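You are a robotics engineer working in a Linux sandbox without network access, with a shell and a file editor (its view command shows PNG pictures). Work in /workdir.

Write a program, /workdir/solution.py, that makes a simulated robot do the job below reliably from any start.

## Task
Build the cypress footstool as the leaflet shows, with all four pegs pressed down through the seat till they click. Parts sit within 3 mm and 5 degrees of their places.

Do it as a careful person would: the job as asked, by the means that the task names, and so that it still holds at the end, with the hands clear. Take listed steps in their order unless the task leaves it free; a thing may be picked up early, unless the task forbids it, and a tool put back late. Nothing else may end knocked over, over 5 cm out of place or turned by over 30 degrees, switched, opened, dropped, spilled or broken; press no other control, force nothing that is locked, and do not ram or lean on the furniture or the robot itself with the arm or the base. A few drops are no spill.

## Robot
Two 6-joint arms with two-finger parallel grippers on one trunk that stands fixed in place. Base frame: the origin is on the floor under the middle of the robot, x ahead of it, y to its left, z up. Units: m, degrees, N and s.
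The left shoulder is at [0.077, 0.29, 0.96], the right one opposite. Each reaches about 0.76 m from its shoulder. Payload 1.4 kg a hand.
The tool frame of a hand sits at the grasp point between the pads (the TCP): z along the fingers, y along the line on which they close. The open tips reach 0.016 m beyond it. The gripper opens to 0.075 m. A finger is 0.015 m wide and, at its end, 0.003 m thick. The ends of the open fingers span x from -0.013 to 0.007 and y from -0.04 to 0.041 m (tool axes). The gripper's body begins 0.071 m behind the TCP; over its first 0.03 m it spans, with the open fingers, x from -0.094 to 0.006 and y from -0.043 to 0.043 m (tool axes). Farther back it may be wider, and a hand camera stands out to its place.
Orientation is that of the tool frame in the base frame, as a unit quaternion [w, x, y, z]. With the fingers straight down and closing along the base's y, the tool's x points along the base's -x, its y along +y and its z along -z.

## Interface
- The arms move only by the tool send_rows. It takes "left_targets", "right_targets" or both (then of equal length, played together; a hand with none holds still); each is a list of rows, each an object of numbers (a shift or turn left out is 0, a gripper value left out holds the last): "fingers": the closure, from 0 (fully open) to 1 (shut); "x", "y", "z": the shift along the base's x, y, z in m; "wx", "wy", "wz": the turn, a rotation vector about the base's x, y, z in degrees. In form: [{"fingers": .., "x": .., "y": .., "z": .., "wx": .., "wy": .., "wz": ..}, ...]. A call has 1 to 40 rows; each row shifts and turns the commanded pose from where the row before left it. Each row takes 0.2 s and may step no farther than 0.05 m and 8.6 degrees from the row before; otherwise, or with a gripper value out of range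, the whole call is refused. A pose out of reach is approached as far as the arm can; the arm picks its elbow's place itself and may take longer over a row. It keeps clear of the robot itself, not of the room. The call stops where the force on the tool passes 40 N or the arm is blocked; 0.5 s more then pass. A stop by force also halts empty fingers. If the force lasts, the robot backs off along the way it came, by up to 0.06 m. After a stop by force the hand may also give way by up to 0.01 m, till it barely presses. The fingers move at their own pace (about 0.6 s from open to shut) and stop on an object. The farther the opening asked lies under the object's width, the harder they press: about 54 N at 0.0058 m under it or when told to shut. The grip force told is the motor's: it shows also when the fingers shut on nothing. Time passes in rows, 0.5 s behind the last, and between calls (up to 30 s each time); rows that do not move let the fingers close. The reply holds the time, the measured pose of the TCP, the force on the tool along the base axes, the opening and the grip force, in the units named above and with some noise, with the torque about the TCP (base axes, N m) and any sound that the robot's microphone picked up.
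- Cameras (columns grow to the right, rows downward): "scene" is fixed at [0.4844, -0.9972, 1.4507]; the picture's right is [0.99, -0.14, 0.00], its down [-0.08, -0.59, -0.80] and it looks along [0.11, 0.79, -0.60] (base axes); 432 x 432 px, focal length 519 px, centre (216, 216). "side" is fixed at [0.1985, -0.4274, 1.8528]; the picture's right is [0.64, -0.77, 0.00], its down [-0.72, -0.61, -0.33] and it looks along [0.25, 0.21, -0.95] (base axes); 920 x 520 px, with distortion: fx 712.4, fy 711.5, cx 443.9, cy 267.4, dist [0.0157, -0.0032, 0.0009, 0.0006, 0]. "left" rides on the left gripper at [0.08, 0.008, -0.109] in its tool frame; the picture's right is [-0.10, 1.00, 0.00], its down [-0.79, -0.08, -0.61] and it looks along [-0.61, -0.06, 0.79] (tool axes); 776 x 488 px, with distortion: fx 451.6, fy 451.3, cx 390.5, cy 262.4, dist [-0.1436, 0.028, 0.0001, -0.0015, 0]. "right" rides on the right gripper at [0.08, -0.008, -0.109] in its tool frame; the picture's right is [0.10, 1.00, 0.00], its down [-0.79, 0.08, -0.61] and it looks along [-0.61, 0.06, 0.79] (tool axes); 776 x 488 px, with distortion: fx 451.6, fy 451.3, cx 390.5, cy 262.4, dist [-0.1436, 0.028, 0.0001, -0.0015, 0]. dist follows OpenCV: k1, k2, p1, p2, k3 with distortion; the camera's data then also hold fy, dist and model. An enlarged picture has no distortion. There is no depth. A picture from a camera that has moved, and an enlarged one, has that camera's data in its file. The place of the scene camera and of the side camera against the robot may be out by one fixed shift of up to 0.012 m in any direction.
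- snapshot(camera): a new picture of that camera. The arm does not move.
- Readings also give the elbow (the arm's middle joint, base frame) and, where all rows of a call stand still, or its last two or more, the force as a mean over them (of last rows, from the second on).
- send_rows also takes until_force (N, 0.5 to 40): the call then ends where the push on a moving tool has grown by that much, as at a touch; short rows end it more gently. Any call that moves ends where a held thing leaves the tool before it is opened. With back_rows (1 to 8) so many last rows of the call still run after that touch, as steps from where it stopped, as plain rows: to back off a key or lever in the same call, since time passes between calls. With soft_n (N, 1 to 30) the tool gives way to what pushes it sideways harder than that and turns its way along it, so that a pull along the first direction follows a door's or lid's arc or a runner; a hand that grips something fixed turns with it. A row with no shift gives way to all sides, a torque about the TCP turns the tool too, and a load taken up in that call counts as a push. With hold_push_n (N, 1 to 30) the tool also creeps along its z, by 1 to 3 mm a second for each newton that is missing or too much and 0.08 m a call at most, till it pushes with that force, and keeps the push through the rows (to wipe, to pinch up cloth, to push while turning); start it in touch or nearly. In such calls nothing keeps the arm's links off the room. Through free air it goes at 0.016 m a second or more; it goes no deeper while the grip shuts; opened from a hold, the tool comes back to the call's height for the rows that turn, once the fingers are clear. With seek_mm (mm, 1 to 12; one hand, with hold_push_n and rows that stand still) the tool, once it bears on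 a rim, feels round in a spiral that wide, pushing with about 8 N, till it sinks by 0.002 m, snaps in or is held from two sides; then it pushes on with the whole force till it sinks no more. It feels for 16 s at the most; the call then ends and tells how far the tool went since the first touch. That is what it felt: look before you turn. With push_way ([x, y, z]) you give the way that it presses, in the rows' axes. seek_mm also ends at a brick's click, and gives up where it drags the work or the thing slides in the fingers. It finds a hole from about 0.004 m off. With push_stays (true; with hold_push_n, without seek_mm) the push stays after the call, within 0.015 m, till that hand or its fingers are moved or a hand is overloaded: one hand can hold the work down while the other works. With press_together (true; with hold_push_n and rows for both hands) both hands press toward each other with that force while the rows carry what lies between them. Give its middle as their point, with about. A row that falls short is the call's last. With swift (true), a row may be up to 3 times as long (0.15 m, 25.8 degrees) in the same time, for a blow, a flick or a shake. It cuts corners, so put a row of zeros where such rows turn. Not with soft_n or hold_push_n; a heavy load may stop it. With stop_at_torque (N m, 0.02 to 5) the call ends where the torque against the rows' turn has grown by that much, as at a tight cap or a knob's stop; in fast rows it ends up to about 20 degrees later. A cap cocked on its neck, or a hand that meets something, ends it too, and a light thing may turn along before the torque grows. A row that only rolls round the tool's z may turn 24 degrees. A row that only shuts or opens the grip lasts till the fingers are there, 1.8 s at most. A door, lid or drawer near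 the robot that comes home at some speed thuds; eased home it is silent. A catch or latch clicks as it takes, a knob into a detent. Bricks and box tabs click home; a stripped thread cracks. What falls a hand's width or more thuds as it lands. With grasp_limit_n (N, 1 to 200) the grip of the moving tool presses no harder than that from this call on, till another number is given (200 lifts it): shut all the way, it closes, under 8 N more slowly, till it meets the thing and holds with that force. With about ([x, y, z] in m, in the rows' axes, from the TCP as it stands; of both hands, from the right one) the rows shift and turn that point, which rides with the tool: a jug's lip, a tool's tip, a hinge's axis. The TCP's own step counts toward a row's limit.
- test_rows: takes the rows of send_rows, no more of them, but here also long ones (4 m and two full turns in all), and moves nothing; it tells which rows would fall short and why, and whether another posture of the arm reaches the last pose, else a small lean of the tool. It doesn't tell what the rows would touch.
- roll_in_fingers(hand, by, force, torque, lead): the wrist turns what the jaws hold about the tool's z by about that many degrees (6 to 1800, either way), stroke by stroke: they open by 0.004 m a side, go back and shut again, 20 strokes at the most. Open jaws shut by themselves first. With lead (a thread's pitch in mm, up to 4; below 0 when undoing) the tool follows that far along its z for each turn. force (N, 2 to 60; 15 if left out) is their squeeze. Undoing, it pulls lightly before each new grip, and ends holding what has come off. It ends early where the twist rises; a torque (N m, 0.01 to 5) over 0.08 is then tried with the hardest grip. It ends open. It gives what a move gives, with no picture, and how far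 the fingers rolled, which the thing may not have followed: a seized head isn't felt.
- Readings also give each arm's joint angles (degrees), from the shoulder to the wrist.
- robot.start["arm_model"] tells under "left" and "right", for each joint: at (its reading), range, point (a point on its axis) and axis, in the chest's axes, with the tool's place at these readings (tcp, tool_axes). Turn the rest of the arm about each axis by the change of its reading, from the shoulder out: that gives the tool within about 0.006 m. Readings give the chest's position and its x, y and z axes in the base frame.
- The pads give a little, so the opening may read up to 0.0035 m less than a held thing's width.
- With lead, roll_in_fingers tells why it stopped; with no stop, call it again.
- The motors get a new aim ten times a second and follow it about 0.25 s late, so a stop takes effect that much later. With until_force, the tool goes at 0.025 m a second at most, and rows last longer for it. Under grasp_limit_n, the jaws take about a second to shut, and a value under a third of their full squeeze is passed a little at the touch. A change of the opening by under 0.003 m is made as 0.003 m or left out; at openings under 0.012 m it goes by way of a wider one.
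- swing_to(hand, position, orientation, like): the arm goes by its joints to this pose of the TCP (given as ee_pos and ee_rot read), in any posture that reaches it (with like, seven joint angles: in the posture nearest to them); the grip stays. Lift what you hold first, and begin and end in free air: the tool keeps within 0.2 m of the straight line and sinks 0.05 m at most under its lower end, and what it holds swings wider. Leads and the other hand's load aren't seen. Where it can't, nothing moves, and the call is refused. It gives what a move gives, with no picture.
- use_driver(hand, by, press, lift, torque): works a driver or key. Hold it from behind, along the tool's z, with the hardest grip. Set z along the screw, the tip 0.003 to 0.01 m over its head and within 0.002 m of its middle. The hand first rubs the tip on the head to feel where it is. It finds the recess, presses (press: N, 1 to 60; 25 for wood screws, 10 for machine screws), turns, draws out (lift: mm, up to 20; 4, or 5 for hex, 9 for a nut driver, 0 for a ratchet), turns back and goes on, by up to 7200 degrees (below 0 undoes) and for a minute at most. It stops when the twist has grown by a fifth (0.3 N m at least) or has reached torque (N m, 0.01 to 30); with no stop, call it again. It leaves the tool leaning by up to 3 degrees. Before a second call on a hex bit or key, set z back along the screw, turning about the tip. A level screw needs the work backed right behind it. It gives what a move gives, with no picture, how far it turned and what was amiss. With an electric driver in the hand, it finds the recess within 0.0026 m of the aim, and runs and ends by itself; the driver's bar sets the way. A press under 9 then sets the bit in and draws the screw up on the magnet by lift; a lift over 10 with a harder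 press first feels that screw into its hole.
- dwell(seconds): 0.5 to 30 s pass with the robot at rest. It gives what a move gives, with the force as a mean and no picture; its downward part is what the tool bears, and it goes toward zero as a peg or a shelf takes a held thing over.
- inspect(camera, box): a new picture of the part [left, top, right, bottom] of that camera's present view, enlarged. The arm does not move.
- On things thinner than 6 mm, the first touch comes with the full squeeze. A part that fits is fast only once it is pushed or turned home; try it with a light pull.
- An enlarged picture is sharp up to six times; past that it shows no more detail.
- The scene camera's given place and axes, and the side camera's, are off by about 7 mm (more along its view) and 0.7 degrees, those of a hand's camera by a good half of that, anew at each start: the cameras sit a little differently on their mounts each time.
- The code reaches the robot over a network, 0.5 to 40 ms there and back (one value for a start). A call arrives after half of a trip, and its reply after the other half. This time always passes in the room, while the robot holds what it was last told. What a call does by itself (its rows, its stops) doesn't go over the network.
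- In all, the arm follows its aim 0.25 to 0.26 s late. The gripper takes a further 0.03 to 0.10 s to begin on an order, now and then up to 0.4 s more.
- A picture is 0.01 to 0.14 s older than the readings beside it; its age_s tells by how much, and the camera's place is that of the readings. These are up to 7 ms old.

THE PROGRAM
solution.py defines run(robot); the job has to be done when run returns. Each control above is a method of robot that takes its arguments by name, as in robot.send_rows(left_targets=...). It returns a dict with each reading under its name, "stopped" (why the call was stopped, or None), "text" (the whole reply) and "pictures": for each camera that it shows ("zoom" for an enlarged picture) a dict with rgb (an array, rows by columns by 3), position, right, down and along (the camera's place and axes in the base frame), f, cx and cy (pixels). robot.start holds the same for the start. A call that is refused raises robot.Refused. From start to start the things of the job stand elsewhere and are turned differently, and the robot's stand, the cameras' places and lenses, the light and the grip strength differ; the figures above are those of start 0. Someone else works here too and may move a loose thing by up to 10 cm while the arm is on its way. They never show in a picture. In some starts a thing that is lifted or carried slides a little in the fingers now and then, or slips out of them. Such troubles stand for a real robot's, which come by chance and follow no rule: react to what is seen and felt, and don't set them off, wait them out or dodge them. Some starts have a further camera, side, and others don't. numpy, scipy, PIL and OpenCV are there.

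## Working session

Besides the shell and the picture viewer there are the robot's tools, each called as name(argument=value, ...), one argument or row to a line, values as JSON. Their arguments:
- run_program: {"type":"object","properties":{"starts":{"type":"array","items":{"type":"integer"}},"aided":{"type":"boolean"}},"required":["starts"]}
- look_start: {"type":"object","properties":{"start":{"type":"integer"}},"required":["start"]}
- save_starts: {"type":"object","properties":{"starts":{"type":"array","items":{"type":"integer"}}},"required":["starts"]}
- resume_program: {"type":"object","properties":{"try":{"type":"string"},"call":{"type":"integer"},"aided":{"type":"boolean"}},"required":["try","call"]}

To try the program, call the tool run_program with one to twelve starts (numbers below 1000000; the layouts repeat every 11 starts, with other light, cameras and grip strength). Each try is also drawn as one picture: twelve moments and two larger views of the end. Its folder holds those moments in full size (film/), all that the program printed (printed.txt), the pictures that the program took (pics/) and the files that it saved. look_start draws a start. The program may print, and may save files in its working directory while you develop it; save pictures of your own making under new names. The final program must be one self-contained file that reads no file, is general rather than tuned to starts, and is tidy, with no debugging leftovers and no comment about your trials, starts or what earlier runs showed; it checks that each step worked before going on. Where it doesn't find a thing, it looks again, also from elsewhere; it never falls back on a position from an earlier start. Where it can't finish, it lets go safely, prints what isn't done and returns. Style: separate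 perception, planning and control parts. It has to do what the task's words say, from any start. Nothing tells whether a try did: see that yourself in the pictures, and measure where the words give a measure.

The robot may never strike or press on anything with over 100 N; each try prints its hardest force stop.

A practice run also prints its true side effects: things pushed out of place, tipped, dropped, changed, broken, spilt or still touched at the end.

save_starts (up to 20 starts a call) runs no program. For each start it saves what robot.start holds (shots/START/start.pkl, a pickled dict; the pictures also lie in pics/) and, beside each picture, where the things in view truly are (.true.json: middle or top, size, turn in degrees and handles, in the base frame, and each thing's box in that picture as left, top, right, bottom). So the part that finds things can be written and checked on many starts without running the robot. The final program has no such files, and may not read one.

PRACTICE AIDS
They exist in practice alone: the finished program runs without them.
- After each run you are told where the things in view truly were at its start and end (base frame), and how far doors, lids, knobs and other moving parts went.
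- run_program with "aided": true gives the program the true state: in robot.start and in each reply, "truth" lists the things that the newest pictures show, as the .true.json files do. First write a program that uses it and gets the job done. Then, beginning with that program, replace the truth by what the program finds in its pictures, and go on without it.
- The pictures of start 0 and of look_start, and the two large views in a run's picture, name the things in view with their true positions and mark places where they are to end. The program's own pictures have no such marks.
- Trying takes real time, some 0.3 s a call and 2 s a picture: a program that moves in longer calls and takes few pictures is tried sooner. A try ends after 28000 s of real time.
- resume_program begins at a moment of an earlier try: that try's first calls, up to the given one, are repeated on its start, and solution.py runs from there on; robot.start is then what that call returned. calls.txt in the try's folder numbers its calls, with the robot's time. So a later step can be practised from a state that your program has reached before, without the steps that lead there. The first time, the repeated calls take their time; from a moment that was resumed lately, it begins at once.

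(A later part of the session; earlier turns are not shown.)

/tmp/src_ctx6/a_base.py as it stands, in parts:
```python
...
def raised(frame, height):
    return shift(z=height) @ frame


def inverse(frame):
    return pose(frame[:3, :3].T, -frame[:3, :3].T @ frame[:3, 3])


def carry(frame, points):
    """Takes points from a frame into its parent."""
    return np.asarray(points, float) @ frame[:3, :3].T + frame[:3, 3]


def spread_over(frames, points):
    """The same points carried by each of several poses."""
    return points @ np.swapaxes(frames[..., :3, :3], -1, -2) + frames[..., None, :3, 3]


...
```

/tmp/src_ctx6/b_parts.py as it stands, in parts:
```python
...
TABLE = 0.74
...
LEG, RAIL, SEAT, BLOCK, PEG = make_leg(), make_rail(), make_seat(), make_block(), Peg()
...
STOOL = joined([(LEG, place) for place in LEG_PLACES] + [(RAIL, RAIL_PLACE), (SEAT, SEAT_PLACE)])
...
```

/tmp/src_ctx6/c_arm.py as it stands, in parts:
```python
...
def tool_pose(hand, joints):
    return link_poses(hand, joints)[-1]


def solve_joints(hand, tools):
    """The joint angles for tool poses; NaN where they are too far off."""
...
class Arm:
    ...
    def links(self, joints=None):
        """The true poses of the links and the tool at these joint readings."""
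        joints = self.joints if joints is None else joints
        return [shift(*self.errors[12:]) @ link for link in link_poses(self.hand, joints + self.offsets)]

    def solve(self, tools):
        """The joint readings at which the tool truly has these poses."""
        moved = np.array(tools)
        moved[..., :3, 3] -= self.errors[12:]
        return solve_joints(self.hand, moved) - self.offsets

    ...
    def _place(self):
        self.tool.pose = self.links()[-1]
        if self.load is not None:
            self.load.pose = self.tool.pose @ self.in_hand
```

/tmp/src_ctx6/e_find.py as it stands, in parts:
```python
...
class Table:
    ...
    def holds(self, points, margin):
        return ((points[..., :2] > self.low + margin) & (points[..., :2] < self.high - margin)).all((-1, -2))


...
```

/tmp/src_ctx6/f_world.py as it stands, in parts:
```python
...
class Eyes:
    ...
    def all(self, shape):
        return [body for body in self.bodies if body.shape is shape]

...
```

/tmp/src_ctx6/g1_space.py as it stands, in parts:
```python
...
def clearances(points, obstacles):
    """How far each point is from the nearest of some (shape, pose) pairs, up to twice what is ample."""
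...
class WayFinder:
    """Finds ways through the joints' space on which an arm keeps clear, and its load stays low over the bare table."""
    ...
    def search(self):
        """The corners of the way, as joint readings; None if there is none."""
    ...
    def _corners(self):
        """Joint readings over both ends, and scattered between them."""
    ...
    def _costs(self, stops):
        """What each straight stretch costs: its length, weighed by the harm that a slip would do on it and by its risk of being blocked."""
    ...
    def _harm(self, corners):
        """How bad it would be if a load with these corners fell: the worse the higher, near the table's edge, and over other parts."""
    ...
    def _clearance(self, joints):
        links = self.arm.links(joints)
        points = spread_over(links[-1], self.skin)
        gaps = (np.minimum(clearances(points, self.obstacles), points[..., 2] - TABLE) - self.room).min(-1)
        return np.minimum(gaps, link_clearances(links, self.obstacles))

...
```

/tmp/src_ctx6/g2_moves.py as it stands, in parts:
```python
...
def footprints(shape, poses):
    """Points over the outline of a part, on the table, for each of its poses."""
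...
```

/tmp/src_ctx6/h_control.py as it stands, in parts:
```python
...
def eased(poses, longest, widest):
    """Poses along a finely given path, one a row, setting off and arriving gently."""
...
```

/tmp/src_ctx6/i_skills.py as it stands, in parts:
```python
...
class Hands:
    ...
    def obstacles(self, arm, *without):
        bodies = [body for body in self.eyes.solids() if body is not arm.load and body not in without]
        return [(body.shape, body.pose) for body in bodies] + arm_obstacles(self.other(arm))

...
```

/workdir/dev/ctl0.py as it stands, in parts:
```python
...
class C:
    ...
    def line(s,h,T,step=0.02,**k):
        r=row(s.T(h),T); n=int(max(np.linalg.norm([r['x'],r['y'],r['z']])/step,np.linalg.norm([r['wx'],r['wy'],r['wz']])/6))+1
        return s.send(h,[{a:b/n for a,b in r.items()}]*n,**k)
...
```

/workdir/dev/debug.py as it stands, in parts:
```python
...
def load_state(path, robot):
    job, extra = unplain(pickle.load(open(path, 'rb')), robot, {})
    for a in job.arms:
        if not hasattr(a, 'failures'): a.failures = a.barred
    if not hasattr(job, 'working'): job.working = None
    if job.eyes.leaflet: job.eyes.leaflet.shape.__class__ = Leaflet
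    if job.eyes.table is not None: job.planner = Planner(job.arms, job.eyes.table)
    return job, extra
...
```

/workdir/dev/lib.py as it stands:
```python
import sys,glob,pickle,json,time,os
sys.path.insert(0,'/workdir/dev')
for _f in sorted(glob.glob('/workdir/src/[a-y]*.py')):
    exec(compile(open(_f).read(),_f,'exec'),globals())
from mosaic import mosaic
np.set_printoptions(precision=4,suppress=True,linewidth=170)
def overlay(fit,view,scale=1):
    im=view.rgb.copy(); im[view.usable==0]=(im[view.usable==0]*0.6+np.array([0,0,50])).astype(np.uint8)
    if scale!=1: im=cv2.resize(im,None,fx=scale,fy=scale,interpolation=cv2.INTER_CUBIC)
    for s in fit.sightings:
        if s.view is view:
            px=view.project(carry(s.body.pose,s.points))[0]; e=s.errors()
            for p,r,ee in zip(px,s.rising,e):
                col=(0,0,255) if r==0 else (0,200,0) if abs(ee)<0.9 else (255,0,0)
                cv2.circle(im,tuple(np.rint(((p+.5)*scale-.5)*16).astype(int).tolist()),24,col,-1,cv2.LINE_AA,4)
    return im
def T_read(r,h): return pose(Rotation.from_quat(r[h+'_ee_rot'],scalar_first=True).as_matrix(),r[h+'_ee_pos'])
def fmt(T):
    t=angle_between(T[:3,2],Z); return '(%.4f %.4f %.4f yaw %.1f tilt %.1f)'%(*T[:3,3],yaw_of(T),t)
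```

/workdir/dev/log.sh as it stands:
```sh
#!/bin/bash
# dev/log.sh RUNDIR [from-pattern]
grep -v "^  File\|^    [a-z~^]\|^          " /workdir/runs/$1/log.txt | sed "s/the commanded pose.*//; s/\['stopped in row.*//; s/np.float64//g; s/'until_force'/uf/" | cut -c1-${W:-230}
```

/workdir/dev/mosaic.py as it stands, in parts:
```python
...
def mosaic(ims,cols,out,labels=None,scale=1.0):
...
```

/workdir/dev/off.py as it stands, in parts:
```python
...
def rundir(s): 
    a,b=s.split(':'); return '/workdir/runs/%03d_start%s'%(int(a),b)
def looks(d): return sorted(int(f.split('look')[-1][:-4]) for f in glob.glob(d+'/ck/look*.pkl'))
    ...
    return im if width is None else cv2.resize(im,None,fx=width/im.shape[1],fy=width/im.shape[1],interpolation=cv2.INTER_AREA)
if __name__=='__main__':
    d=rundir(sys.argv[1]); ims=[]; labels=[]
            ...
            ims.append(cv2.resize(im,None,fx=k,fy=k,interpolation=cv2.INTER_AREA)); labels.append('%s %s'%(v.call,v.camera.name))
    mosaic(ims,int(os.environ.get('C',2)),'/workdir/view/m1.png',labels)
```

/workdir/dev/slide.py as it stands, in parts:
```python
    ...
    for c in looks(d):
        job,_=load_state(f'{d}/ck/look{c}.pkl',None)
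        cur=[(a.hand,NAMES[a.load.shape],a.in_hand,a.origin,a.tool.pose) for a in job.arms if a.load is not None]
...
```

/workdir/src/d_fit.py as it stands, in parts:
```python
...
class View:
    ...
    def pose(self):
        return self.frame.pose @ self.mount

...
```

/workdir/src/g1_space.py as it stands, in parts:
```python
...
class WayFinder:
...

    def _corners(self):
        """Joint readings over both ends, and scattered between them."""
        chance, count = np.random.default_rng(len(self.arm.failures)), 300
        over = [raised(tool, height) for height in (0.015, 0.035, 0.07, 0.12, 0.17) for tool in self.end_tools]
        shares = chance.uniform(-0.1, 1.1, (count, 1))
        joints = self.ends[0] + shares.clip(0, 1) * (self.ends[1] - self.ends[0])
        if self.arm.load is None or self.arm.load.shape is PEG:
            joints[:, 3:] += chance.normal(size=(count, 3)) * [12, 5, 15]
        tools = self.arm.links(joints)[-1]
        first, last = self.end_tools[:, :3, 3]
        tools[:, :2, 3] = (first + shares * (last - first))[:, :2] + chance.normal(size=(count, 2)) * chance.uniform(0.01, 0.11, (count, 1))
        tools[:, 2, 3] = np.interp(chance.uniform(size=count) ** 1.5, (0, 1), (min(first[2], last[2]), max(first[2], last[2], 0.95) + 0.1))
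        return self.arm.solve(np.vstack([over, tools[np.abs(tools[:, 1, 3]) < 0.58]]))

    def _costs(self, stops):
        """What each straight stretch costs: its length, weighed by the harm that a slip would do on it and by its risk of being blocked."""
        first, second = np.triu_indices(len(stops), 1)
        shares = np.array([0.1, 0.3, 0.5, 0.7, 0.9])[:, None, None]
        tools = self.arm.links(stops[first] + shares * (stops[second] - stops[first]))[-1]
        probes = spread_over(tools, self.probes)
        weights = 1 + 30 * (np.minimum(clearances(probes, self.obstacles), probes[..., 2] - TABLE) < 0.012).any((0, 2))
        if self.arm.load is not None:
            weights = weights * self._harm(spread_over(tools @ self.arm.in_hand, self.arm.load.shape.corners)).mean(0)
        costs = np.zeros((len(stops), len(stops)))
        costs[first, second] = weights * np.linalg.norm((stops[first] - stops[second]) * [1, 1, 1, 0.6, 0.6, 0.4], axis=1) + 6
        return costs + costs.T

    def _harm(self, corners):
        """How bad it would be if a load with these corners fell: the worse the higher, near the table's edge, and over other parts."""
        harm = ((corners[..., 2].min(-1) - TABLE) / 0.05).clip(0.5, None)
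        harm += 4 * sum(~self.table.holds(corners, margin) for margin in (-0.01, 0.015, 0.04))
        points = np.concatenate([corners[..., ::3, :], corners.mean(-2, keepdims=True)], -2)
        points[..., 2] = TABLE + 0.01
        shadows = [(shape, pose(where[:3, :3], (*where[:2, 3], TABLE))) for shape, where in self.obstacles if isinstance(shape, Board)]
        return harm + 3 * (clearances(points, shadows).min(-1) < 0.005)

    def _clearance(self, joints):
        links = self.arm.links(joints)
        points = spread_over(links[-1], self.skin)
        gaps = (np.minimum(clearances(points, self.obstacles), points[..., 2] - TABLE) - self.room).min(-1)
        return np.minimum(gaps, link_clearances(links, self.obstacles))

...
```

```bash
cd /workdir && cat /tmp/reg1.txt | tail -1; for s in 29 23; do W=165 dev/log.sh 015_start$s | awk '/^take .* seat/{n++} n>0' | awk '/^fit_in/{f=1} f{print} f&&/^= site/{exit}' | grep -v "^==" ; echo; done
```

```text
015_start26 96 302 P0.61 S0.90 -> P0.91 S0.90; 307 P0.55 S0.90 -> P0.95 S0.90; 318 P0.56 S0.87 -> P0.92 S0.88; 333 P0.68 S0.88 -> P0.88 S0.88; 337 P0.68 S0.86 -> P0.93 S0.86
fit_in left   
   120 140s l n36 cmd[-218.3 -421.1 130.8] 92.3d got[-211.8 -416.4 134.6] F[2 -3 -2] w35.3 g56    
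 look 123 lrc 1.5s S* 0.72/806 d[0.4 1.3 -17.6] 2.1 L 0.81/107 L 0.88/186 r 0.68/57 tool l[0.6 2.1 -13.5] 1.4 s[5 4 6]
   124 142s l n1 cmd[-9.4 -5.9 -5.4] 2.2d got[-8.2 -4.8 -8.5] F[2 -2 -2] w35.3 g56    
   125 143s l n1 cmd[-0.7 -0.4 0.4] 0.2d got[-1.1 -0.4 -0.3] F[-2 2 -3] w35.3 g56    
 look 128 lri 1.3s S* 0.72/704 d[2.3 0.9 -0.6] 0.2 L 0.96/68 L 0.81/58 tool l[2.2 1.1 -0.2] 0.2 s[3 3 4]
   129 146s l n1 cmd[-2.2 -1.1 1.5] 0.3d got[-3.3 -1.3 1.8] F[-2 3 -4] w35.3 g56    
   130 146s l n1 cmd[0.7 0.2 -0.6] 0.3d got[0.4 -0.8 2.2] F[-0 1 -3] w35.3 g56    
   131 147s l n1 cmd[0.5 0.8 -2.0] 0.3d got[1.1 0.4 -2.4] F[-2 1 -4] w35.3 g56    
   132 148s l n1 cmd[-0.1 0.6 -0.7] 0.2d got[0.5 1.6 -1.8] F[-3 3 -4] w35.3 g56    
 look 135 lri 1.4s S* 0.80/733 d[-2.3 -1.2 -1.1] 0.3 L 0.97/68 L 0.92/59 tool l[-2.1 -0.7 6.3] 0.5 s[2 2 4]
   136 150s l n1 cmd[1.6 0.5 1.6] 0.4d got[0.5 0.2 -0.1] F[1 -1 -4] w35.3 g56    
   137 151s l n1 cmd[0.7 0.2 1.0] 0.2d got[0.4 0.1 1.4] F[0 -1 -4] w35.3 g56    
   138 152s l n1 cmd[0.4 0.2 0.2] 0.1d got[0.1 0.1 0.0] F[1 -2 -2] w35.3 g56    
   139 153s l n1 cmd[0.3 0.1 0.2] 0.1d got[0.4 0.2 0.2] F[-0 -0 -2] w35.3 g56    
 look 142 lri 0.7s S* 0.88/743 d[-0.5 0.7 -2.0] 0.2 L 0.96/71 L 0.98/63 tool l[-0.4 -1.6 -1.9] 0.2 s[1 1 1]
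   143 154s l n1 cmd[0.6 -0.6 1.0] 0.1d got[1.4 -1.0 3.6] F[-2 2 -3] w35.3 g56    
   144 155s l n1 cmd[-0.5 0.2 -1.7] 0.2d got[-1.0 -0.2 -1.9] F[3 -3 -2] w35.3 g56    
   145 156s l n1 cmd[0.1 0.3 -0.6] 0.2d got[0.8 0.7 -0.2] F[-2 2 -3] w35.3 g56    
   146 157s l n1 cmd[-0.4 -0.1 -0.5] 0.1d got[-1.0 -0.1 -3.0] F[2 -3 -3] w35.3 g56    
   147 158s l n1 cmd[0.1 -0.0 1.2] 0.2d got[0.3 0.2 1.3] F[-1 3 -4] w35.3 g56    
   148 158s l n1 cmd[-0.0 -0.2 0.4] 0.1d got[0.1 -0.1 0.2] F[-0 0 -3] w35.3 g56    
   149 161s l n11 cmd[0.0 -0.0 -10.6] 0.0d got[0.3 -1.5 -6.0] F[1 -3 2] w35.3 g56 {uf: 8}   
let_go left 
   150 162s l n1 cmd[0.0 0.0 0.0] 0.0d got[1.2 -2.4 2.5] F[-1 2 1] w55.2 g0    
   151 163s l n4 cmd[0.3 35.8 38.0] 0.1d got[1.4 32.5 37.8] F[2 -2 2] w55.2 g0    
 look 154 lri 0.6s S 0.89/875 d[0.7 1.3 -0.3] 0.6 L 0.97/66 L 0.92/57 tool
= site [381.0 -200.1 740.0] y90.5 t0.0 built 4 leg[0.5 1.4 0.0] y-0.3 t0.0 leg[0.5 1.0 0.0] y-0.2 t0.0 rail[-0.1 1.9 1.4] y-0.2 t0.1 seat[0.1 -0.2 0.5] y0.0 t0.1   

fit_in left   
   203 276s l n29 cmd[-179.3 -269.6 131.0] 127.5d got[-175.9 -267.1 132.7] F[-3 2 -3] w35.7 g55    
 look 206 lri 0.9s S* 0.92/689 d[3.5 0.2 -4.3] 1.4 L 0.80/205 d[0.2 0.3 0.0] 0.1 L 0.86/146 d[0.4 -0.1 0.0] 0.2 r 0.59/60 tool l[3.3 0.2 -4.2] 1.1 s[4 4 5]
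   207 278s l n2 cmd[-8.4 -3.2 -16.1] 1.6d got[-8.1 -2.4 -16.0] F[3 -3 -2] w35.7 g55    
 look 210 lri 0.9s S* 0.93/680 d[0.7 1.7 -2.5] 0.5 L 0.93/145 L 0.99/119 r 0.57/31 tool l[0.7 1.6 -2.4] 0.5 s[3 2 3]
   211 280s l n1 cmd[-0.7 -2.2 1.4] 0.5d got[-0.9 -1.7 0.8] F[1 -1 -3] w35.7 g55    
 look 214 lri 0.8s S* 0.93/695 L 0.95/145 L 0.99/120 r 0.63/31 tool
   215 282s l n1 cmd[0.5 -0.4 -0.6] 0.3d got[0.4 -1.5 0.2] F[-1 1 -4] w35.7 g55    
   216 282s l n1 cmd[0.1 0.7 -0.5] 0.1d got[-1.3 1.1 -2.0] F[1 -3 -2] w35.7 g56    
   217 283s l n1 cmd[0.9 0.0 0.6] 0.0d got[2.3 -0.3 1.4] F[-4 2 -3] w35.7 g55    
   218 284s l n1 cmd[-0.5 0.2 -0.3] 0.1d got[-1.2 0.2 -0.7] F[1 -1 -4] w35.7 g55    
   219 287s l n11 cmd[0.0 -0.0 -10.8] 0.0d got[-0.6 0.9 -7.5] F[-1 0 -2] w35.7 g56 {uf: 8} STOP in row 11 (left hand): touch  
let_go left 
   220 288s l n1 cmd[0.0 0.0 0.0] 0.0d got[-0.1 0.0 0.0] F[-1 0 -0] w54.7 g0    
   221 289s l n3 cmd[0.1 16.0 39.9] 0.0d got[-0.1 16.1 38.2] F[-0 0 -1] w54.7 g0    
 look 224 lri 0.8s S 0.95/811 d[-0.4 -0.7 0.4] 0.3 L 0.94/140 L 0.99/113 tool l[-1.6 -1.8 -0.3] 0.3 s[3 3 3]
= site [398.3 -98.9 740.0] y89.9 t0.0 built 4 leg[0.3 -1.3 0.1] y0.0 t0.0 leg[0.4 -1.4 0.0] y0.1 t0.0 rail[0.6 -1.0 0.7] y0.7 t0.6 seat[0.1 0.1 0.1] y-0.0 t0.0   
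```

```bash
cd /workdir/dev && cat > ways.py <<'E'
from off import *
import re
def risk_of(arm,way,table,stool):
    readings=[r for pair in zip([arm.joints,*way],way) for r in eased(tool_pose(arm.hand,np.linspace(*pair,25)),0.022,6.5)]
    T=arm.links(solve_joints(arm.hand,np.array(readings)))[-1]@arm.in_hand
    c=spread_over(T,arm.load.shape.corners); h=c[...,2].min(-1)-TABLE; dd=c[...,0].min(-1)-table.low[0]
    lost=np.exp(-1.5*dd.clip(0)/(0.025+0.45*h.clip(0)))
    if stool is not None:
        l=carry(inverse(stool.pose),T[:,:3,3]); lost*=np.where((abs(l[:,0])<0.12)&(abs(l[:,1])<0.07),0.4,1)
    weak=1-0.65*abs(T[:,2,2])**8
    return len(T),(lost*weak).sum(),T
def cases(runs,shape):
    for d in runs:
        prev=None
        for c in looks(d):
            job,_=load_state(f'{d}/ck/look{c}.pkl',None)
            arm=next((a for a in job.arms if a.load is not None),None)
            if arm is None: prev=None; continue
            if prev is not None: continue
            prev=c
            if (arm.load.shape is PEG)!=(shape=='peg'): continue
            yield d,c,job,arm
if __name__=='__main__':
  tot=[]; ims=[]
  for d,c,job,arm in cases([rundir(a) for a in sys.argv[2:]],sys.argv[1]):
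    goal=arm.joints.copy(); arm.joints=arm.solve(raised(arm.origin@inverse(arm.in_hand),0.025)); arm._place()
    t0=time.process_time(); way=WayFinder(arm,goal,job.hands.obstacles(arm),job.eyes.table,arm.opening).search(); t=time.process_time()-t0
    if way is None: print(d[-7:],c,'NONE'); continue
    n,r,T=risk_of(arm,way,job.eyes.table,(job.eyes.all(STOOL)+[None])[0]); tot.append((n,r,t,len(way)))
    im=np.full((200,330,3),255,np.uint8); px=lambda p:(int((0.45-p[1])/0.0027),int((0.75-p[0])/0.0027))
    for b in job.eyes.bodies:
        if b is not arm.load: cv2.polylines(im,[np.array([px(q) for q in footprints(b.shape,[b.pose])[0]])],True,(0,0,0),1)
    cv2.line(im,px((job.eyes.table.low[0],1)),px((job.eyes.table.low[0],-1)),(128,128,128))
    for t_ in T:
        k=np.clip((t_[2,3]-TABLE)/0.17,0,1); cv2.circle(im,px(t_[:3,3]),2,(int(255*k),int(200*(1-k)),int(255*(abs(t_[2,2])>0.9))),-1)
    cv2.putText(im,'%d %.1f'%(n,r),(5,195),0,0.5,(0,0,0)); ims.append(im)
  tot=np.array(tot); print(len(tot),'rows %.1f risk %.2f cpu %.1f hops %.1f'%tuple(tot.mean(0)),'max',tot.max(0).round(1))
  mosaic(ims[:20],5,'/workdir/view/m1.png',['']*20,1.0)
E
python ways.py peg 15:22 15:26 15:27 15:28 15:29 15:31; python ways.py board 15:22 15:26 15:27 15:28
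```

```text
37 rows 30.8 risk 3.40 cpu 0.5 hops 3.2 max [52.  13.5  0.9  5. ]
16 rows 24.6 risk 2.20 cpu 0.5 hops 3.4 max [45.  10.1  2.2  7. ]
```

```bash
cd /workdir && dev/ed <<'E'
cut('g1',"    def _corners(self):","    def _costs(self, stops):",'''    def _corners(self):
        """Joint readings over both ends, and in pairs, one low and one high, scattered between them."""
        chance, count = np.random.default_rng(len(self.arm.failures)), 200
        over = [raised(tool, height) for height in (0.015, 0.035, 0.07, 0.12, 0.17) for tool in self.end_tools]
        shares = chance.uniform(-0.1, 1.1, (count, 1))
        joints = self.ends[0] + (shares + chance.uniform(-0.3, 0.8, (count, 1))).clip(0, 1) * (self.ends[1] - self.ends[0])
        if self.arm.load is None or self.arm.load.shape is PEG:
            joints[:, 3:] += chance.normal(size=(count, 3)) * [12, 5, 15] * chance.uniform(-1, 1.5, (count, 1)).clip(0)
        tools = np.repeat(self.arm.links(joints)[-1][:, None], 2, 1)
        first, last = self.end_tools[:, :3, 3]
        places = (first + shares * (last - first))[:, :2] + chance.normal(size=(count, 2)) * chance.uniform(0.01, 0.12, (count, 1))
        low, high = sorted((first[2], last[2]))
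        tools[:, :, :2, 3] = places[:, None]
        tools[:, :, 2, 3] = [low, high] + chance.uniform(size=(count, 2)) ** 2 * [0.08, max(0.95 - high, 0) + 0.1]
        if self.arm.load is not None:
            tools = tools[np.argsort(self._harm(tools).sum(1) * chance.uniform(size=count))]
        tools = tools.reshape(-1, 4, 4)
        return self.arm.solve(np.vstack([over, tools[np.abs(tools[:, 1, 3]) < 0.58]]))

''')
sub('g1',"weights * self._harm(spread_over(tools @ self.arm.in_hand, self.arm.load.shape.corners)).mean(0)","weights * self._harm(tools).mean(0)")
cut('g1',"    def _harm(self, corners):","    def _clearance(self, joints):",'''    def _harm(self, tools):
        """How bad it would be if the load fell from these poses: it scatters with height, and may hit parts or leave the table."""
        shape, poses = self.arm.load.shape, tools @ self.arm.in_hand
        corners = spread_over(poses, shape.corners)
        height, inside = (corners[..., 2].min(-1) - TABLE).clip(0), (corners[..., 0].min(-1) - self.table.low[0]).clip(0)
        lost = np.exp(-inside / (0.017 + 0.3 * height)) * (1 - 0.65 * poses[..., 2, 2] ** 8)
        points = np.concatenate([corners[..., ::3, :], corners.mean(-2, keepdims=True)], -2)
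        points[..., 2] = TABLE + 0.01
        shadows = [(other, pose(where[:3, :3], (*where[:2, 3], TABLE))) for other, where in self.obstacles
                   if (other is STOOL if shape is PEG else isinstance(other, Board))]
        over = clearances(points, shadows).min(-1) < 0.005
        harm = 100 * lost * (1 - 0.6 * over) if shape is PEG else 60 * lost + 3 * over
        return harm + (height / 0.05).clip(0.5) + 8 * ~self.table.holds(corners, -0.01)

''')
E
cd dev; python ways.py board 15:22 15:26 15:27 15:28; python ways.py peg 15:22 15:26 15:27 15:28 15:29 15:31
```

```text
16 rows 29.4 risk 1.27 cpu 0.6 hops 3.7 max [70.   2.9  3.4  7. ]
37 rows 39.2 risk 1.64 cpu 0.6 hops 4.1 max [73.   7.7  2.1  7. ]
```

View /workdir/view/m1.png

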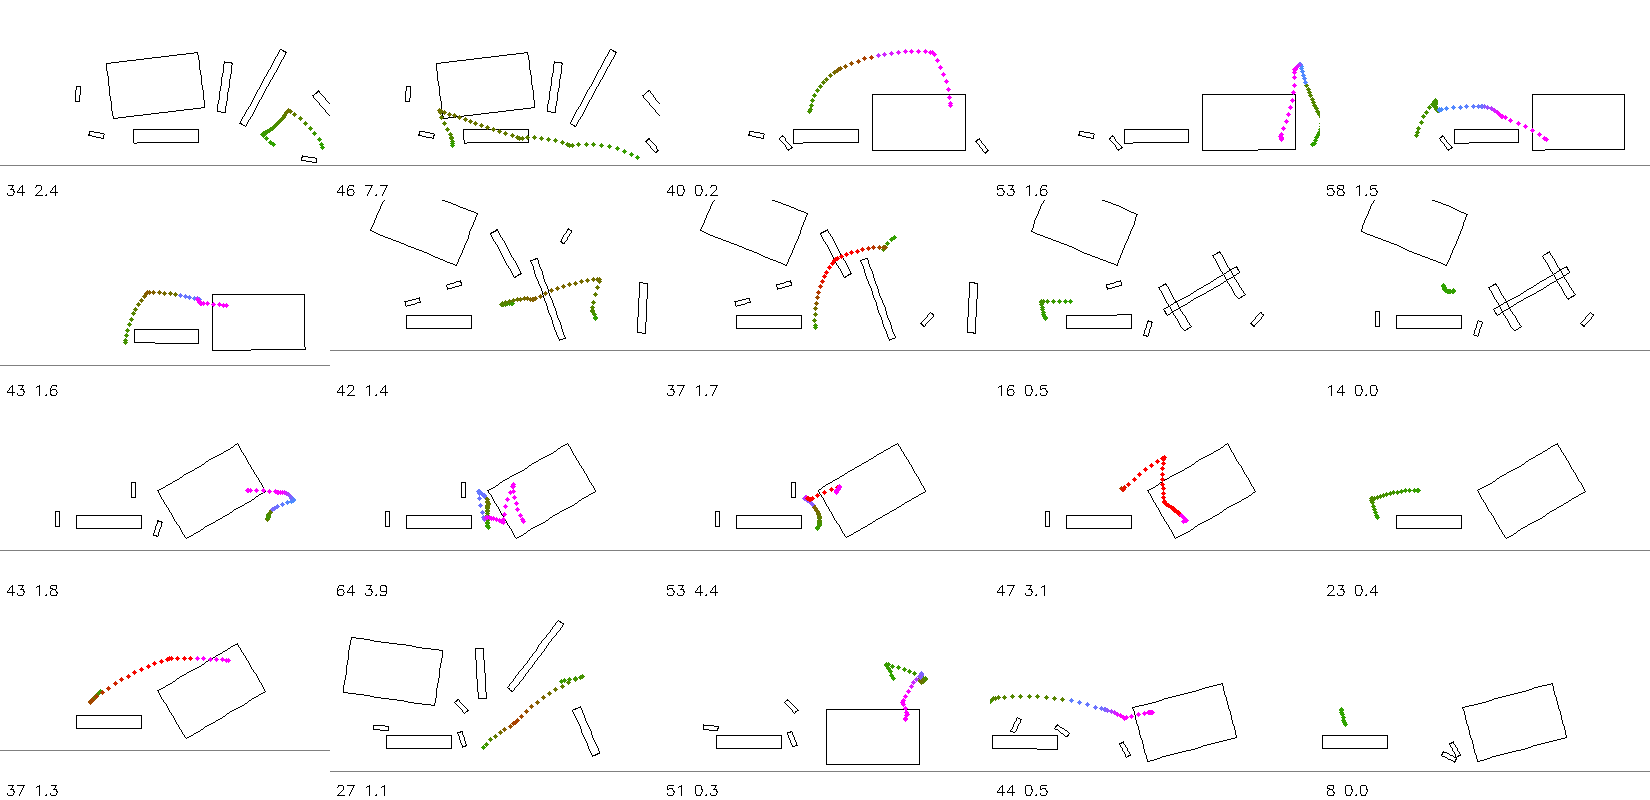

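```bash
cd /workdir && wc -l src/*.py && cat src/a_base.py src/b_parts.py
```

```text
   125 src/a_base.py
   229 src/b_parts.py
   251 src/c_arm.py
   420 src/d_fit.py
   127 src/e_find.py
   260 src/f_world.py
   301 src/g1_space.py
   425 src/g2_moves.py
    79 src/g3_stool.py
   120 src/h_control.py
   224 src/i_skills.py
   204 src/j_job.py
     8 src/z_main.py
  2773 total
"""Builds the cypress footstool: two legs, the rail, the seat and four pegs."""

import itertools
import math
from dataclasses import dataclass
from functools import cache, cached_property

import cv2
import numpy as np
from scipy import fft
from scipy.sparse.csgraph import dijkstra
from scipy.spatial.transform import Rotation

# ======================================================================================
# Geometry. Poses are 4 x 4 matrices in the base frame; lengths in m, angles in degrees.
# ======================================================================================

X, Y, Z = np.eye(3)


def turn(axis, degrees):
    """The rotation matrix about a unit axis."""
    return cv2.Rodrigues(np.asarray(axis, float) * math.radians(degrees))[0]


def pose(rotation=None, position=(0, 0, 0)):
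    result = np.eye(4)
    if rotation is not None:
        result[:3, :3] = rotation
    result[:3, 3] = position
    return result


def shift(x=0.0, y=0.0, z=0.0):
    return pose(None, (x, y, z))


def upright(x, y, z, yaw):
    return pose(turn(Z, yaw), (x, y, z))


def raised(frame, height):
    return shift(z=height) @ frame


def inverse(frame):
    return pose(frame[:3, :3].T, -frame[:3, :3].T @ frame[:3, 3])


def carry(frame, points):
    """Takes points from a frame into its parent."""
    return np.asarray(points, float) @ frame[:3, :3].T + frame[:3, 3]


def spread_over(frames, points):
    """The same points carried by each of several poses."""
    return points @ np.swapaxes(frames[..., :3, :3], -1, -2) + frames[..., None, :3, 3]


def rotation_vector(rotation):
    """Axis times angle, in radians."""
    return Rotation.from_matrix(rotation[:3, :3]).as_rotvec()


def difference(start, end):
    """The shift (m) and turn (degrees) from one pose to another, along the base axes."""
    return end[:3, 3] - start[:3, 3], np.degrees(rotation_vector(end[:3, :3] @ start[:3, :3].T))


def distance(start, end):
    step, spin = difference(start, end)
    return norm(step), norm(spin)


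def miss(frame, wanted, points):
    """How far the worst of a frame's points is from its aim; height counts less."""
    return np.linalg.norm((carry(frame, points) - carry(wanted, points)) * [1, 1, 0.35], axis=1).max()


def between(start, end, share):
    step, spin = difference(start, end)
    return pose(turn(spin, share) @ start[:3, :3], start[:3, 3] + share * step)


def norm(vector):
    return float(np.linalg.norm(vector))


def unit(vectors):
    vectors = np.asarray(vectors, float)
    return vectors / np.maximum(np.linalg.norm(vectors, axis=-1, keepdims=True), 1e-12)


def heading(vector):
    return math.degrees(math.atan2(vector[1], vector[0]))


def yaw_of(frame):
    return heading(frame[:3, 0])


def wrap(degrees, period=360.0):
    return (degrees + period / 2) % period - period / 2


def angle_between(first, second):
    return math.degrees(math.acos(np.clip(unit(first) @ unit(second), -1, 1)))


def aligning(first, second):
    """The smallest rotation that takes one direction to another."""
    return turn(unit(np.cross(first, second)), angle_between(first, second))


def skew(vector):
    return np.cross(np.eye(3), vector)


class Frame:
    """Something whose pose a fit may change."""

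    def __init__(self, where):
        self.pose = where


# ======================================================================================
# The kit. A part's origin is the middle of its underside (a peg's: its middle), z is up,
# and x runs along the finished stool.
# ======================================================================================

TABLE = 0.74

LEG_THICK, LEG_WIDE, LEG_HIGH = 0.022, 0.135, 0.132
LEG_NOTCH, LEG_NOTCH_DEEP, LEG_BEVEL = 0.0192, 0.0295, 0.002
ARCH_WIDE, ARCH_HIGH = 0.068, 0.026
RAIL_LONG, RAIL_THICK, RAIL_HIGH = 0.228, 0.018, 0.0445
RAIL_NOTCH, RAIL_NOTCH_DEEP, RAIL_BEVEL, RAIL_CLIP = 0.0235, 0.0205, 0.002, (0.008, 0.012)
SEAT_LONG, SEAT_WIDE, SEAT_THICK, SEAT_BEVEL = 0.25, 0.15, 0.022, 0.004
GROOVE_WIDE, GROOVE_DEEP, GROOVE_BEVEL = 0.0235, 0.004, 0.0025
SLOT_LONG, SLOT_INNER, SLOT_OUTER = 0.084, 0.018, 0.044
LEG_SPAN, HOLE_SPAN, LEG_HOLE, SEAT_HOLE = 0.17, 0.092, 0.013, 0.0135
BLOCK_LONG, BLOCK_WIDE, BLOCK_HIGH, BLOCK_PITCH, BLOCK_HOLE = 0.175, 0.036, 0.02, 0.045, 0.0134
PEG_LONG, PEG_THICK, PEG_BEVEL = 0.04, 0.012, (0.0022, 0.003)

SAMPLE_STEP = 0.004
NO_SLIVER = 0.05
CONTACT_SHADE = 0.0007  # a standing part's lower edge shows this much above its underside


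class Shape:
    """Boxes for the bulk of a thing."""

    channel = "grey"
    fidelity = 0.0003  # how closely its outline in a picture follows the model
    faintest = 0.035  # the least contrast of an edge
    plainness = 1.0  # how much an edge counts that is seen in front of it

    def __init__(self, boxes):
        self.boxes = np.array(boxes, float)
        self.low, self.high = self.boxes[:, 0].min(0), self.boxes[:, 1].max(0)
        self.middle = (self.low + self.high) / 2
        self.radius = norm(self.high - self.low) / 2
        self.corners = np.array(list(itertools.product(*zip(self.low, self.high))))


class Board(Shape):
    """A wooden part: points along its sharp edges, with the two faces that meet there."""

    def __init__(self, boxes, edges):
        super().__init__(boxes)
        self.points, self.tangents, self.normals, self.across = (np.concatenate(column) for column in zip(*edges))
        self.points[:, 2] = np.maximum(self.points[:, 2], CONTACT_SHADE)


class Leaflet(Shape):
    plainness = 0.25


class Peg(Shape):
    """A bevelled cylinder along z, told from its surroundings by its red."""

    channel = "red"
    fidelity = 0.0008
    faintest = 0.07

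    def __init__(self):
        radius, end = PEG_THICK / 2, PEG_LONG / 2
        super().__init__([[(-radius, -radius, -end), (radius, radius, end)]])
        rings = [(radius - PEG_BEVEL[0], end), (radius, end - PEG_BEVEL[1])]
        angles = np.arange(32) * np.pi / 16
        self.rims = np.array([(r * math.cos(a), r * math.sin(a), side * z) for r, z in rings for side in (-1, 1) for a in angles])

    def outline(self, eye):
        """Points of the outline as seen from the eye, its direction there and the way to its redder side."""
        ahead = unit(-eye)
        first = unit(np.cross(ahead, X if abs(ahead[0]) < 0.7 else Y))
        rays = self.rims - eye
        flat = np.c_[rays @ first, rays @ np.cross(ahead, first)] / (rays @ ahead)[:, None]
        order = cv2.convexHull((flat * 1e3).astype(np.float32), returnPoints=False).ravel()
        order = np.r_[order, order[0]]
        walked = np.r_[0, np.cumsum(np.linalg.norm(np.diff(flat[order], axis=0), axis=1))]
        stops = (np.arange(40) + 0.5) / 40 * walked[-1]
        here, beyond = (np.stack([np.interp(s, walked, c) for c in self.rims[order].T], 1) for s in (stops, stops + 1e-5))
        return here, unit(beyond - here), -here


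def straight_edge(start, end, normals, across):
    """Samples of one edge; across holds, for each face, the way over it to its far side."""
    start, end = np.array(start, float), np.array(end, float)
    margin = 0.001 * unit(end - start)
    count = max(1, round(norm(end - start) / SAMPLE_STEP))
    shares = ((np.arange(count) + 0.5) / count)[:, None]
    points = start + margin + shares * (end - start - 2 * margin)
    return points, np.tile(unit(end - start), (count, 1)), np.tile(normals, (count, 1, 1)), np.tile(across, (count, 1, 1))


def prism_edges(half_outline, sideways, depth):
    """The edges of a board whose outline (sideways, z) is mirrored from its right half, listed upward."""
    outline = list(half_outline) + [(-u, z) for u, z in reversed(half_outline) if u > 0]
    corners = [u * sideways + z * Z for u, z in outline]
    front = np.cross(sideways, Z)
    edges = []
    for before, corner, after in zip(corners[-1:] + corners, corners, corners[1:] + corners[:1]):
        out, out_before = unit(np.cross(after - corner, front)), unit(np.cross(corner - before, front))
        if norm(after - corner) > 0.005:
            for side in (front, -front):
                offset = side * depth / 2
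                edges.append(straight_edge(corner + offset, after + offset, [out, side], [-side * depth, -out * 0.02]))
        if np.cross(out_before, out) @ front > 0.5:
            offset = front * depth / 2
            edges.append(straight_edge(corner - offset, corner + offset, [out_before, out], [before - corner, after - corner]))
    return edges


def hole_edge(x, y, z, width, count=14):
    angles = np.arange(count) * 2 * np.pi / count
    out = np.stack([np.cos(angles), np.sin(angles), np.zeros(count)], 1)
    up = np.tile(Z, (count, 1))
    return [x, y, z] + out * width / 2, np.cross(up, out), np.stack([up, -out], 1), np.stack([out, -up], 1) * NO_SLIVER


def make_leg():
    side, notch, floor, arch = LEG_WIDE / 2, LEG_NOTCH / 2, LEG_HIGH - LEG_NOTCH_DEEP, ARCH_WIDE / 2
    outline = [(arch * math.sin(a), ARCH_HIGH * math.cos(a)) for a in np.linspace(0, np.pi / 2, 6)]
    outline += [(side, 0), (side, LEG_HIGH), (notch + LEG_BEVEL, LEG_HIGH), (notch, LEG_HIGH - LEG_BEVEL), (notch, floor)]
    edges = prism_edges(outline, Y, LEG_THICK) + [hole_edge(0, s * HOLE_SPAN / 2, LEG_HIGH, LEG_HOLE) for s in (-1, 1)]
    x = LEG_THICK / 2
    boxes = [[(-x, -side, 0), (x, -notch, LEG_HIGH)], [(-x, notch, 0), (x, side, LEG_HIGH)], [(-x, -side, 0), (x, side, floor)]]
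    return Board(boxes, edges)


def make_rail():
    end, inner, outer = RAIL_LONG / 2, (LEG_SPAN - RAIL_NOTCH) / 2, (LEG_SPAN + RAIL_NOTCH) / 2
    outline = [(inner - RAIL_BEVEL, 0), (inner, RAIL_BEVEL), (inner, RAIL_NOTCH_DEEP), (outer, RAIL_NOTCH_DEEP),
               (outer, RAIL_BEVEL), (outer + RAIL_BEVEL, 0), (end - RAIL_CLIP[0], 0), (end, RAIL_CLIP[1]), (end, RAIL_HIGH)]
    y = RAIL_THICK / 2
    spans = [(-end, end, RAIL_NOTCH_DEEP), (-inner, inner, 0), (-end, -outer, 0), (outer, end, 0)]
    return Board([[(a, -y, z), (b, y, RAIL_HIGH)] for a, b, z in spans], prism_edges(outline, X, RAIL_THICK))


def seat_holes():
    return [np.array([a * LEG_SPAN / 2, b * HOLE_SPAN / 2, SEAT_THICK]) for a in (-1, 1) for b in (-1, 1)]


def make_seat():
    end, inner, outer = SEAT_LONG / 2, (LEG_SPAN - GROOVE_WIDE) / 2, (LEG_SPAN + GROOVE_WIDE) / 2
    outline = [(inner - GROOVE_BEVEL, 0), (inner, GROOVE_BEVEL), (inner, GROOVE_DEEP), (outer, GROOVE_DEEP),
               (outer, GROOVE_BEVEL), (outer + GROOVE_BEVEL, 0), (end, 0), (end, SEAT_THICK - SEAT_BEVEL),
               (end - SEAT_BEVEL, SEAT_THICK)]
    edges = prism_edges(outline, X, SEAT_WIDE) + [hole_edge(*hole, SEAT_HOLE) for hole in seat_holes()]
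    for side in (-1, 1):
        near, far = sorted((side * SLOT_INNER, side * SLOT_OUTER))
        x = SLOT_LONG / 2
        corners = np.array([(-x, near, SEAT_THICK), (x, near, SEAT_THICK), (x, far, SEAT_THICK), (-x, far, SEAT_THICK)])
        for corner, after in zip(corners, np.roll(corners, -1, 0)):
            out = unit(np.cross(after - corner, Z))
            edges.append(straight_edge(corner, after, [Z, -out], [out * NO_SLIVER, -Z * NO_SLIVER]))
    x, y = SLOT_LONG / 2, SEAT_WIDE / 2
    spans = [(-end, -y, -x, y), (x, -y, end, y), (-end, -y, end, -SLOT_OUTER), (-end, SLOT_OUTER, end, y),
             (-end, -SLOT_INNER, end, SLOT_INNER)]
    return Board([[(a, b, 0), (c, d, SEAT_THICK)] for a, b, c, d in spans], edges)


def make_block():
    x, y = BLOCK_LONG / 2, BLOCK_WIDE / 2
    edges = prism_edges([(x, 0), (x, BLOCK_HIGH)], X, BLOCK_WIDE)
    edges += [hole_edge((k - 1.5) * BLOCK_PITCH, 0, BLOCK_HIGH, BLOCK_HOLE) for k in range(4)]
    return Board([[(-x, -y, 0), (x, y, BLOCK_HIGH)]], edges)


def joined(boards):
    """One shape from some (board, pose) pairs."""
    boxes = [box + place[:3, 3] for board, place in boards for box in board.boxes]
    return Board(boxes, [(board.points + place[:3, 3], board.tangents, board.normals, board.across) for board, place in boards])


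LEG, RAIL, SEAT, BLOCK, PEG = make_leg(), make_rail(), make_seat(), make_block(), Peg()

# The places of the parts in the stool.
HALF_TURN = pose(turn(Z, 180))
LEG_PLACES = [shift(x=side * LEG_SPAN / 2) for side in (-1, 1)]
RAIL_PLACE = shift(z=LEG_HIGH - LEG_NOTCH_DEEP - RAIL_NOTCH_DEEP)
SEAT_PLACE = shift(z=LEG_HIGH - GROOVE_DEEP)
HOLE_PLACES = [SEAT_PLACE @ shift(*hole) for hole in seat_holes()]
PEG_LOOSE = 0.0225  # how deep a peg drops into its hole by itself

STOOL = joined([(LEG, place) for place in LEG_PLACES] + [(RAIL, RAIL_PLACE), (SEAT, SEAT_PLACE)])
NAMES = {LEG: "leg", RAIL: "rail", SEAT: "seat", BLOCK: "block", PEG: "peg", STOOL: "stool"}


class Body(Frame):
    """A thing in the room; floor is the height of the level top on which it is known to rest, if any."""

    def __init__(self, shape, where, floor=TABLE):
        super().__init__(where)
        self.shape, self.floor = shape, floor

    @property
    def middle(self):
        return carry(self.pose, self.shape.middle)

    @property
    def corners(self):
        return carry(self.pose, self.shape.corners)


def levelled(shape, where, floor=TABLE):
    """The nearest pose in which a shape rests on a level top."""
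    axes = where[:3, :3].T
    if shape is PEG:
        return lying_peg(where[0, 3], where[1, 3], heading(axes[2]), floor)
    up = axes[np.abs(axes[:, 2]).argmax()]
    rotation = aligning(up * np.sign(up[2]), Z) @ where[:3, :3]
    lowest = (shape.corners @ rotation.T)[:, 2].min()
    return pose(rotation, (where[0, 3], where[1, 3], floor - lowest))


def lying_peg(x, y, facing, floor=TABLE):
    return upright(x, y, floor + PEG_THICK / 2, facing) @ pose(turn(Y, 90))


def standing_peg(hole, depth):
    return hole @ shift(z=PEG_LONG / 2 - depth)


def facing_like(where, wanted):
    """A board's pose, or the same turned half round, whichever is nearer to another pose."""
    return where if where[:3, 0] @ wanted[:3, 0] > 0 else where @ HALF_TURN


def is_at(where, wanted, metres, degrees):
    """Whether a board is this near to a pose, either way round."""
    step, spin = distance(facing_like(where, wanted), wanted)
    return step <= metres and spin <= degrees
```

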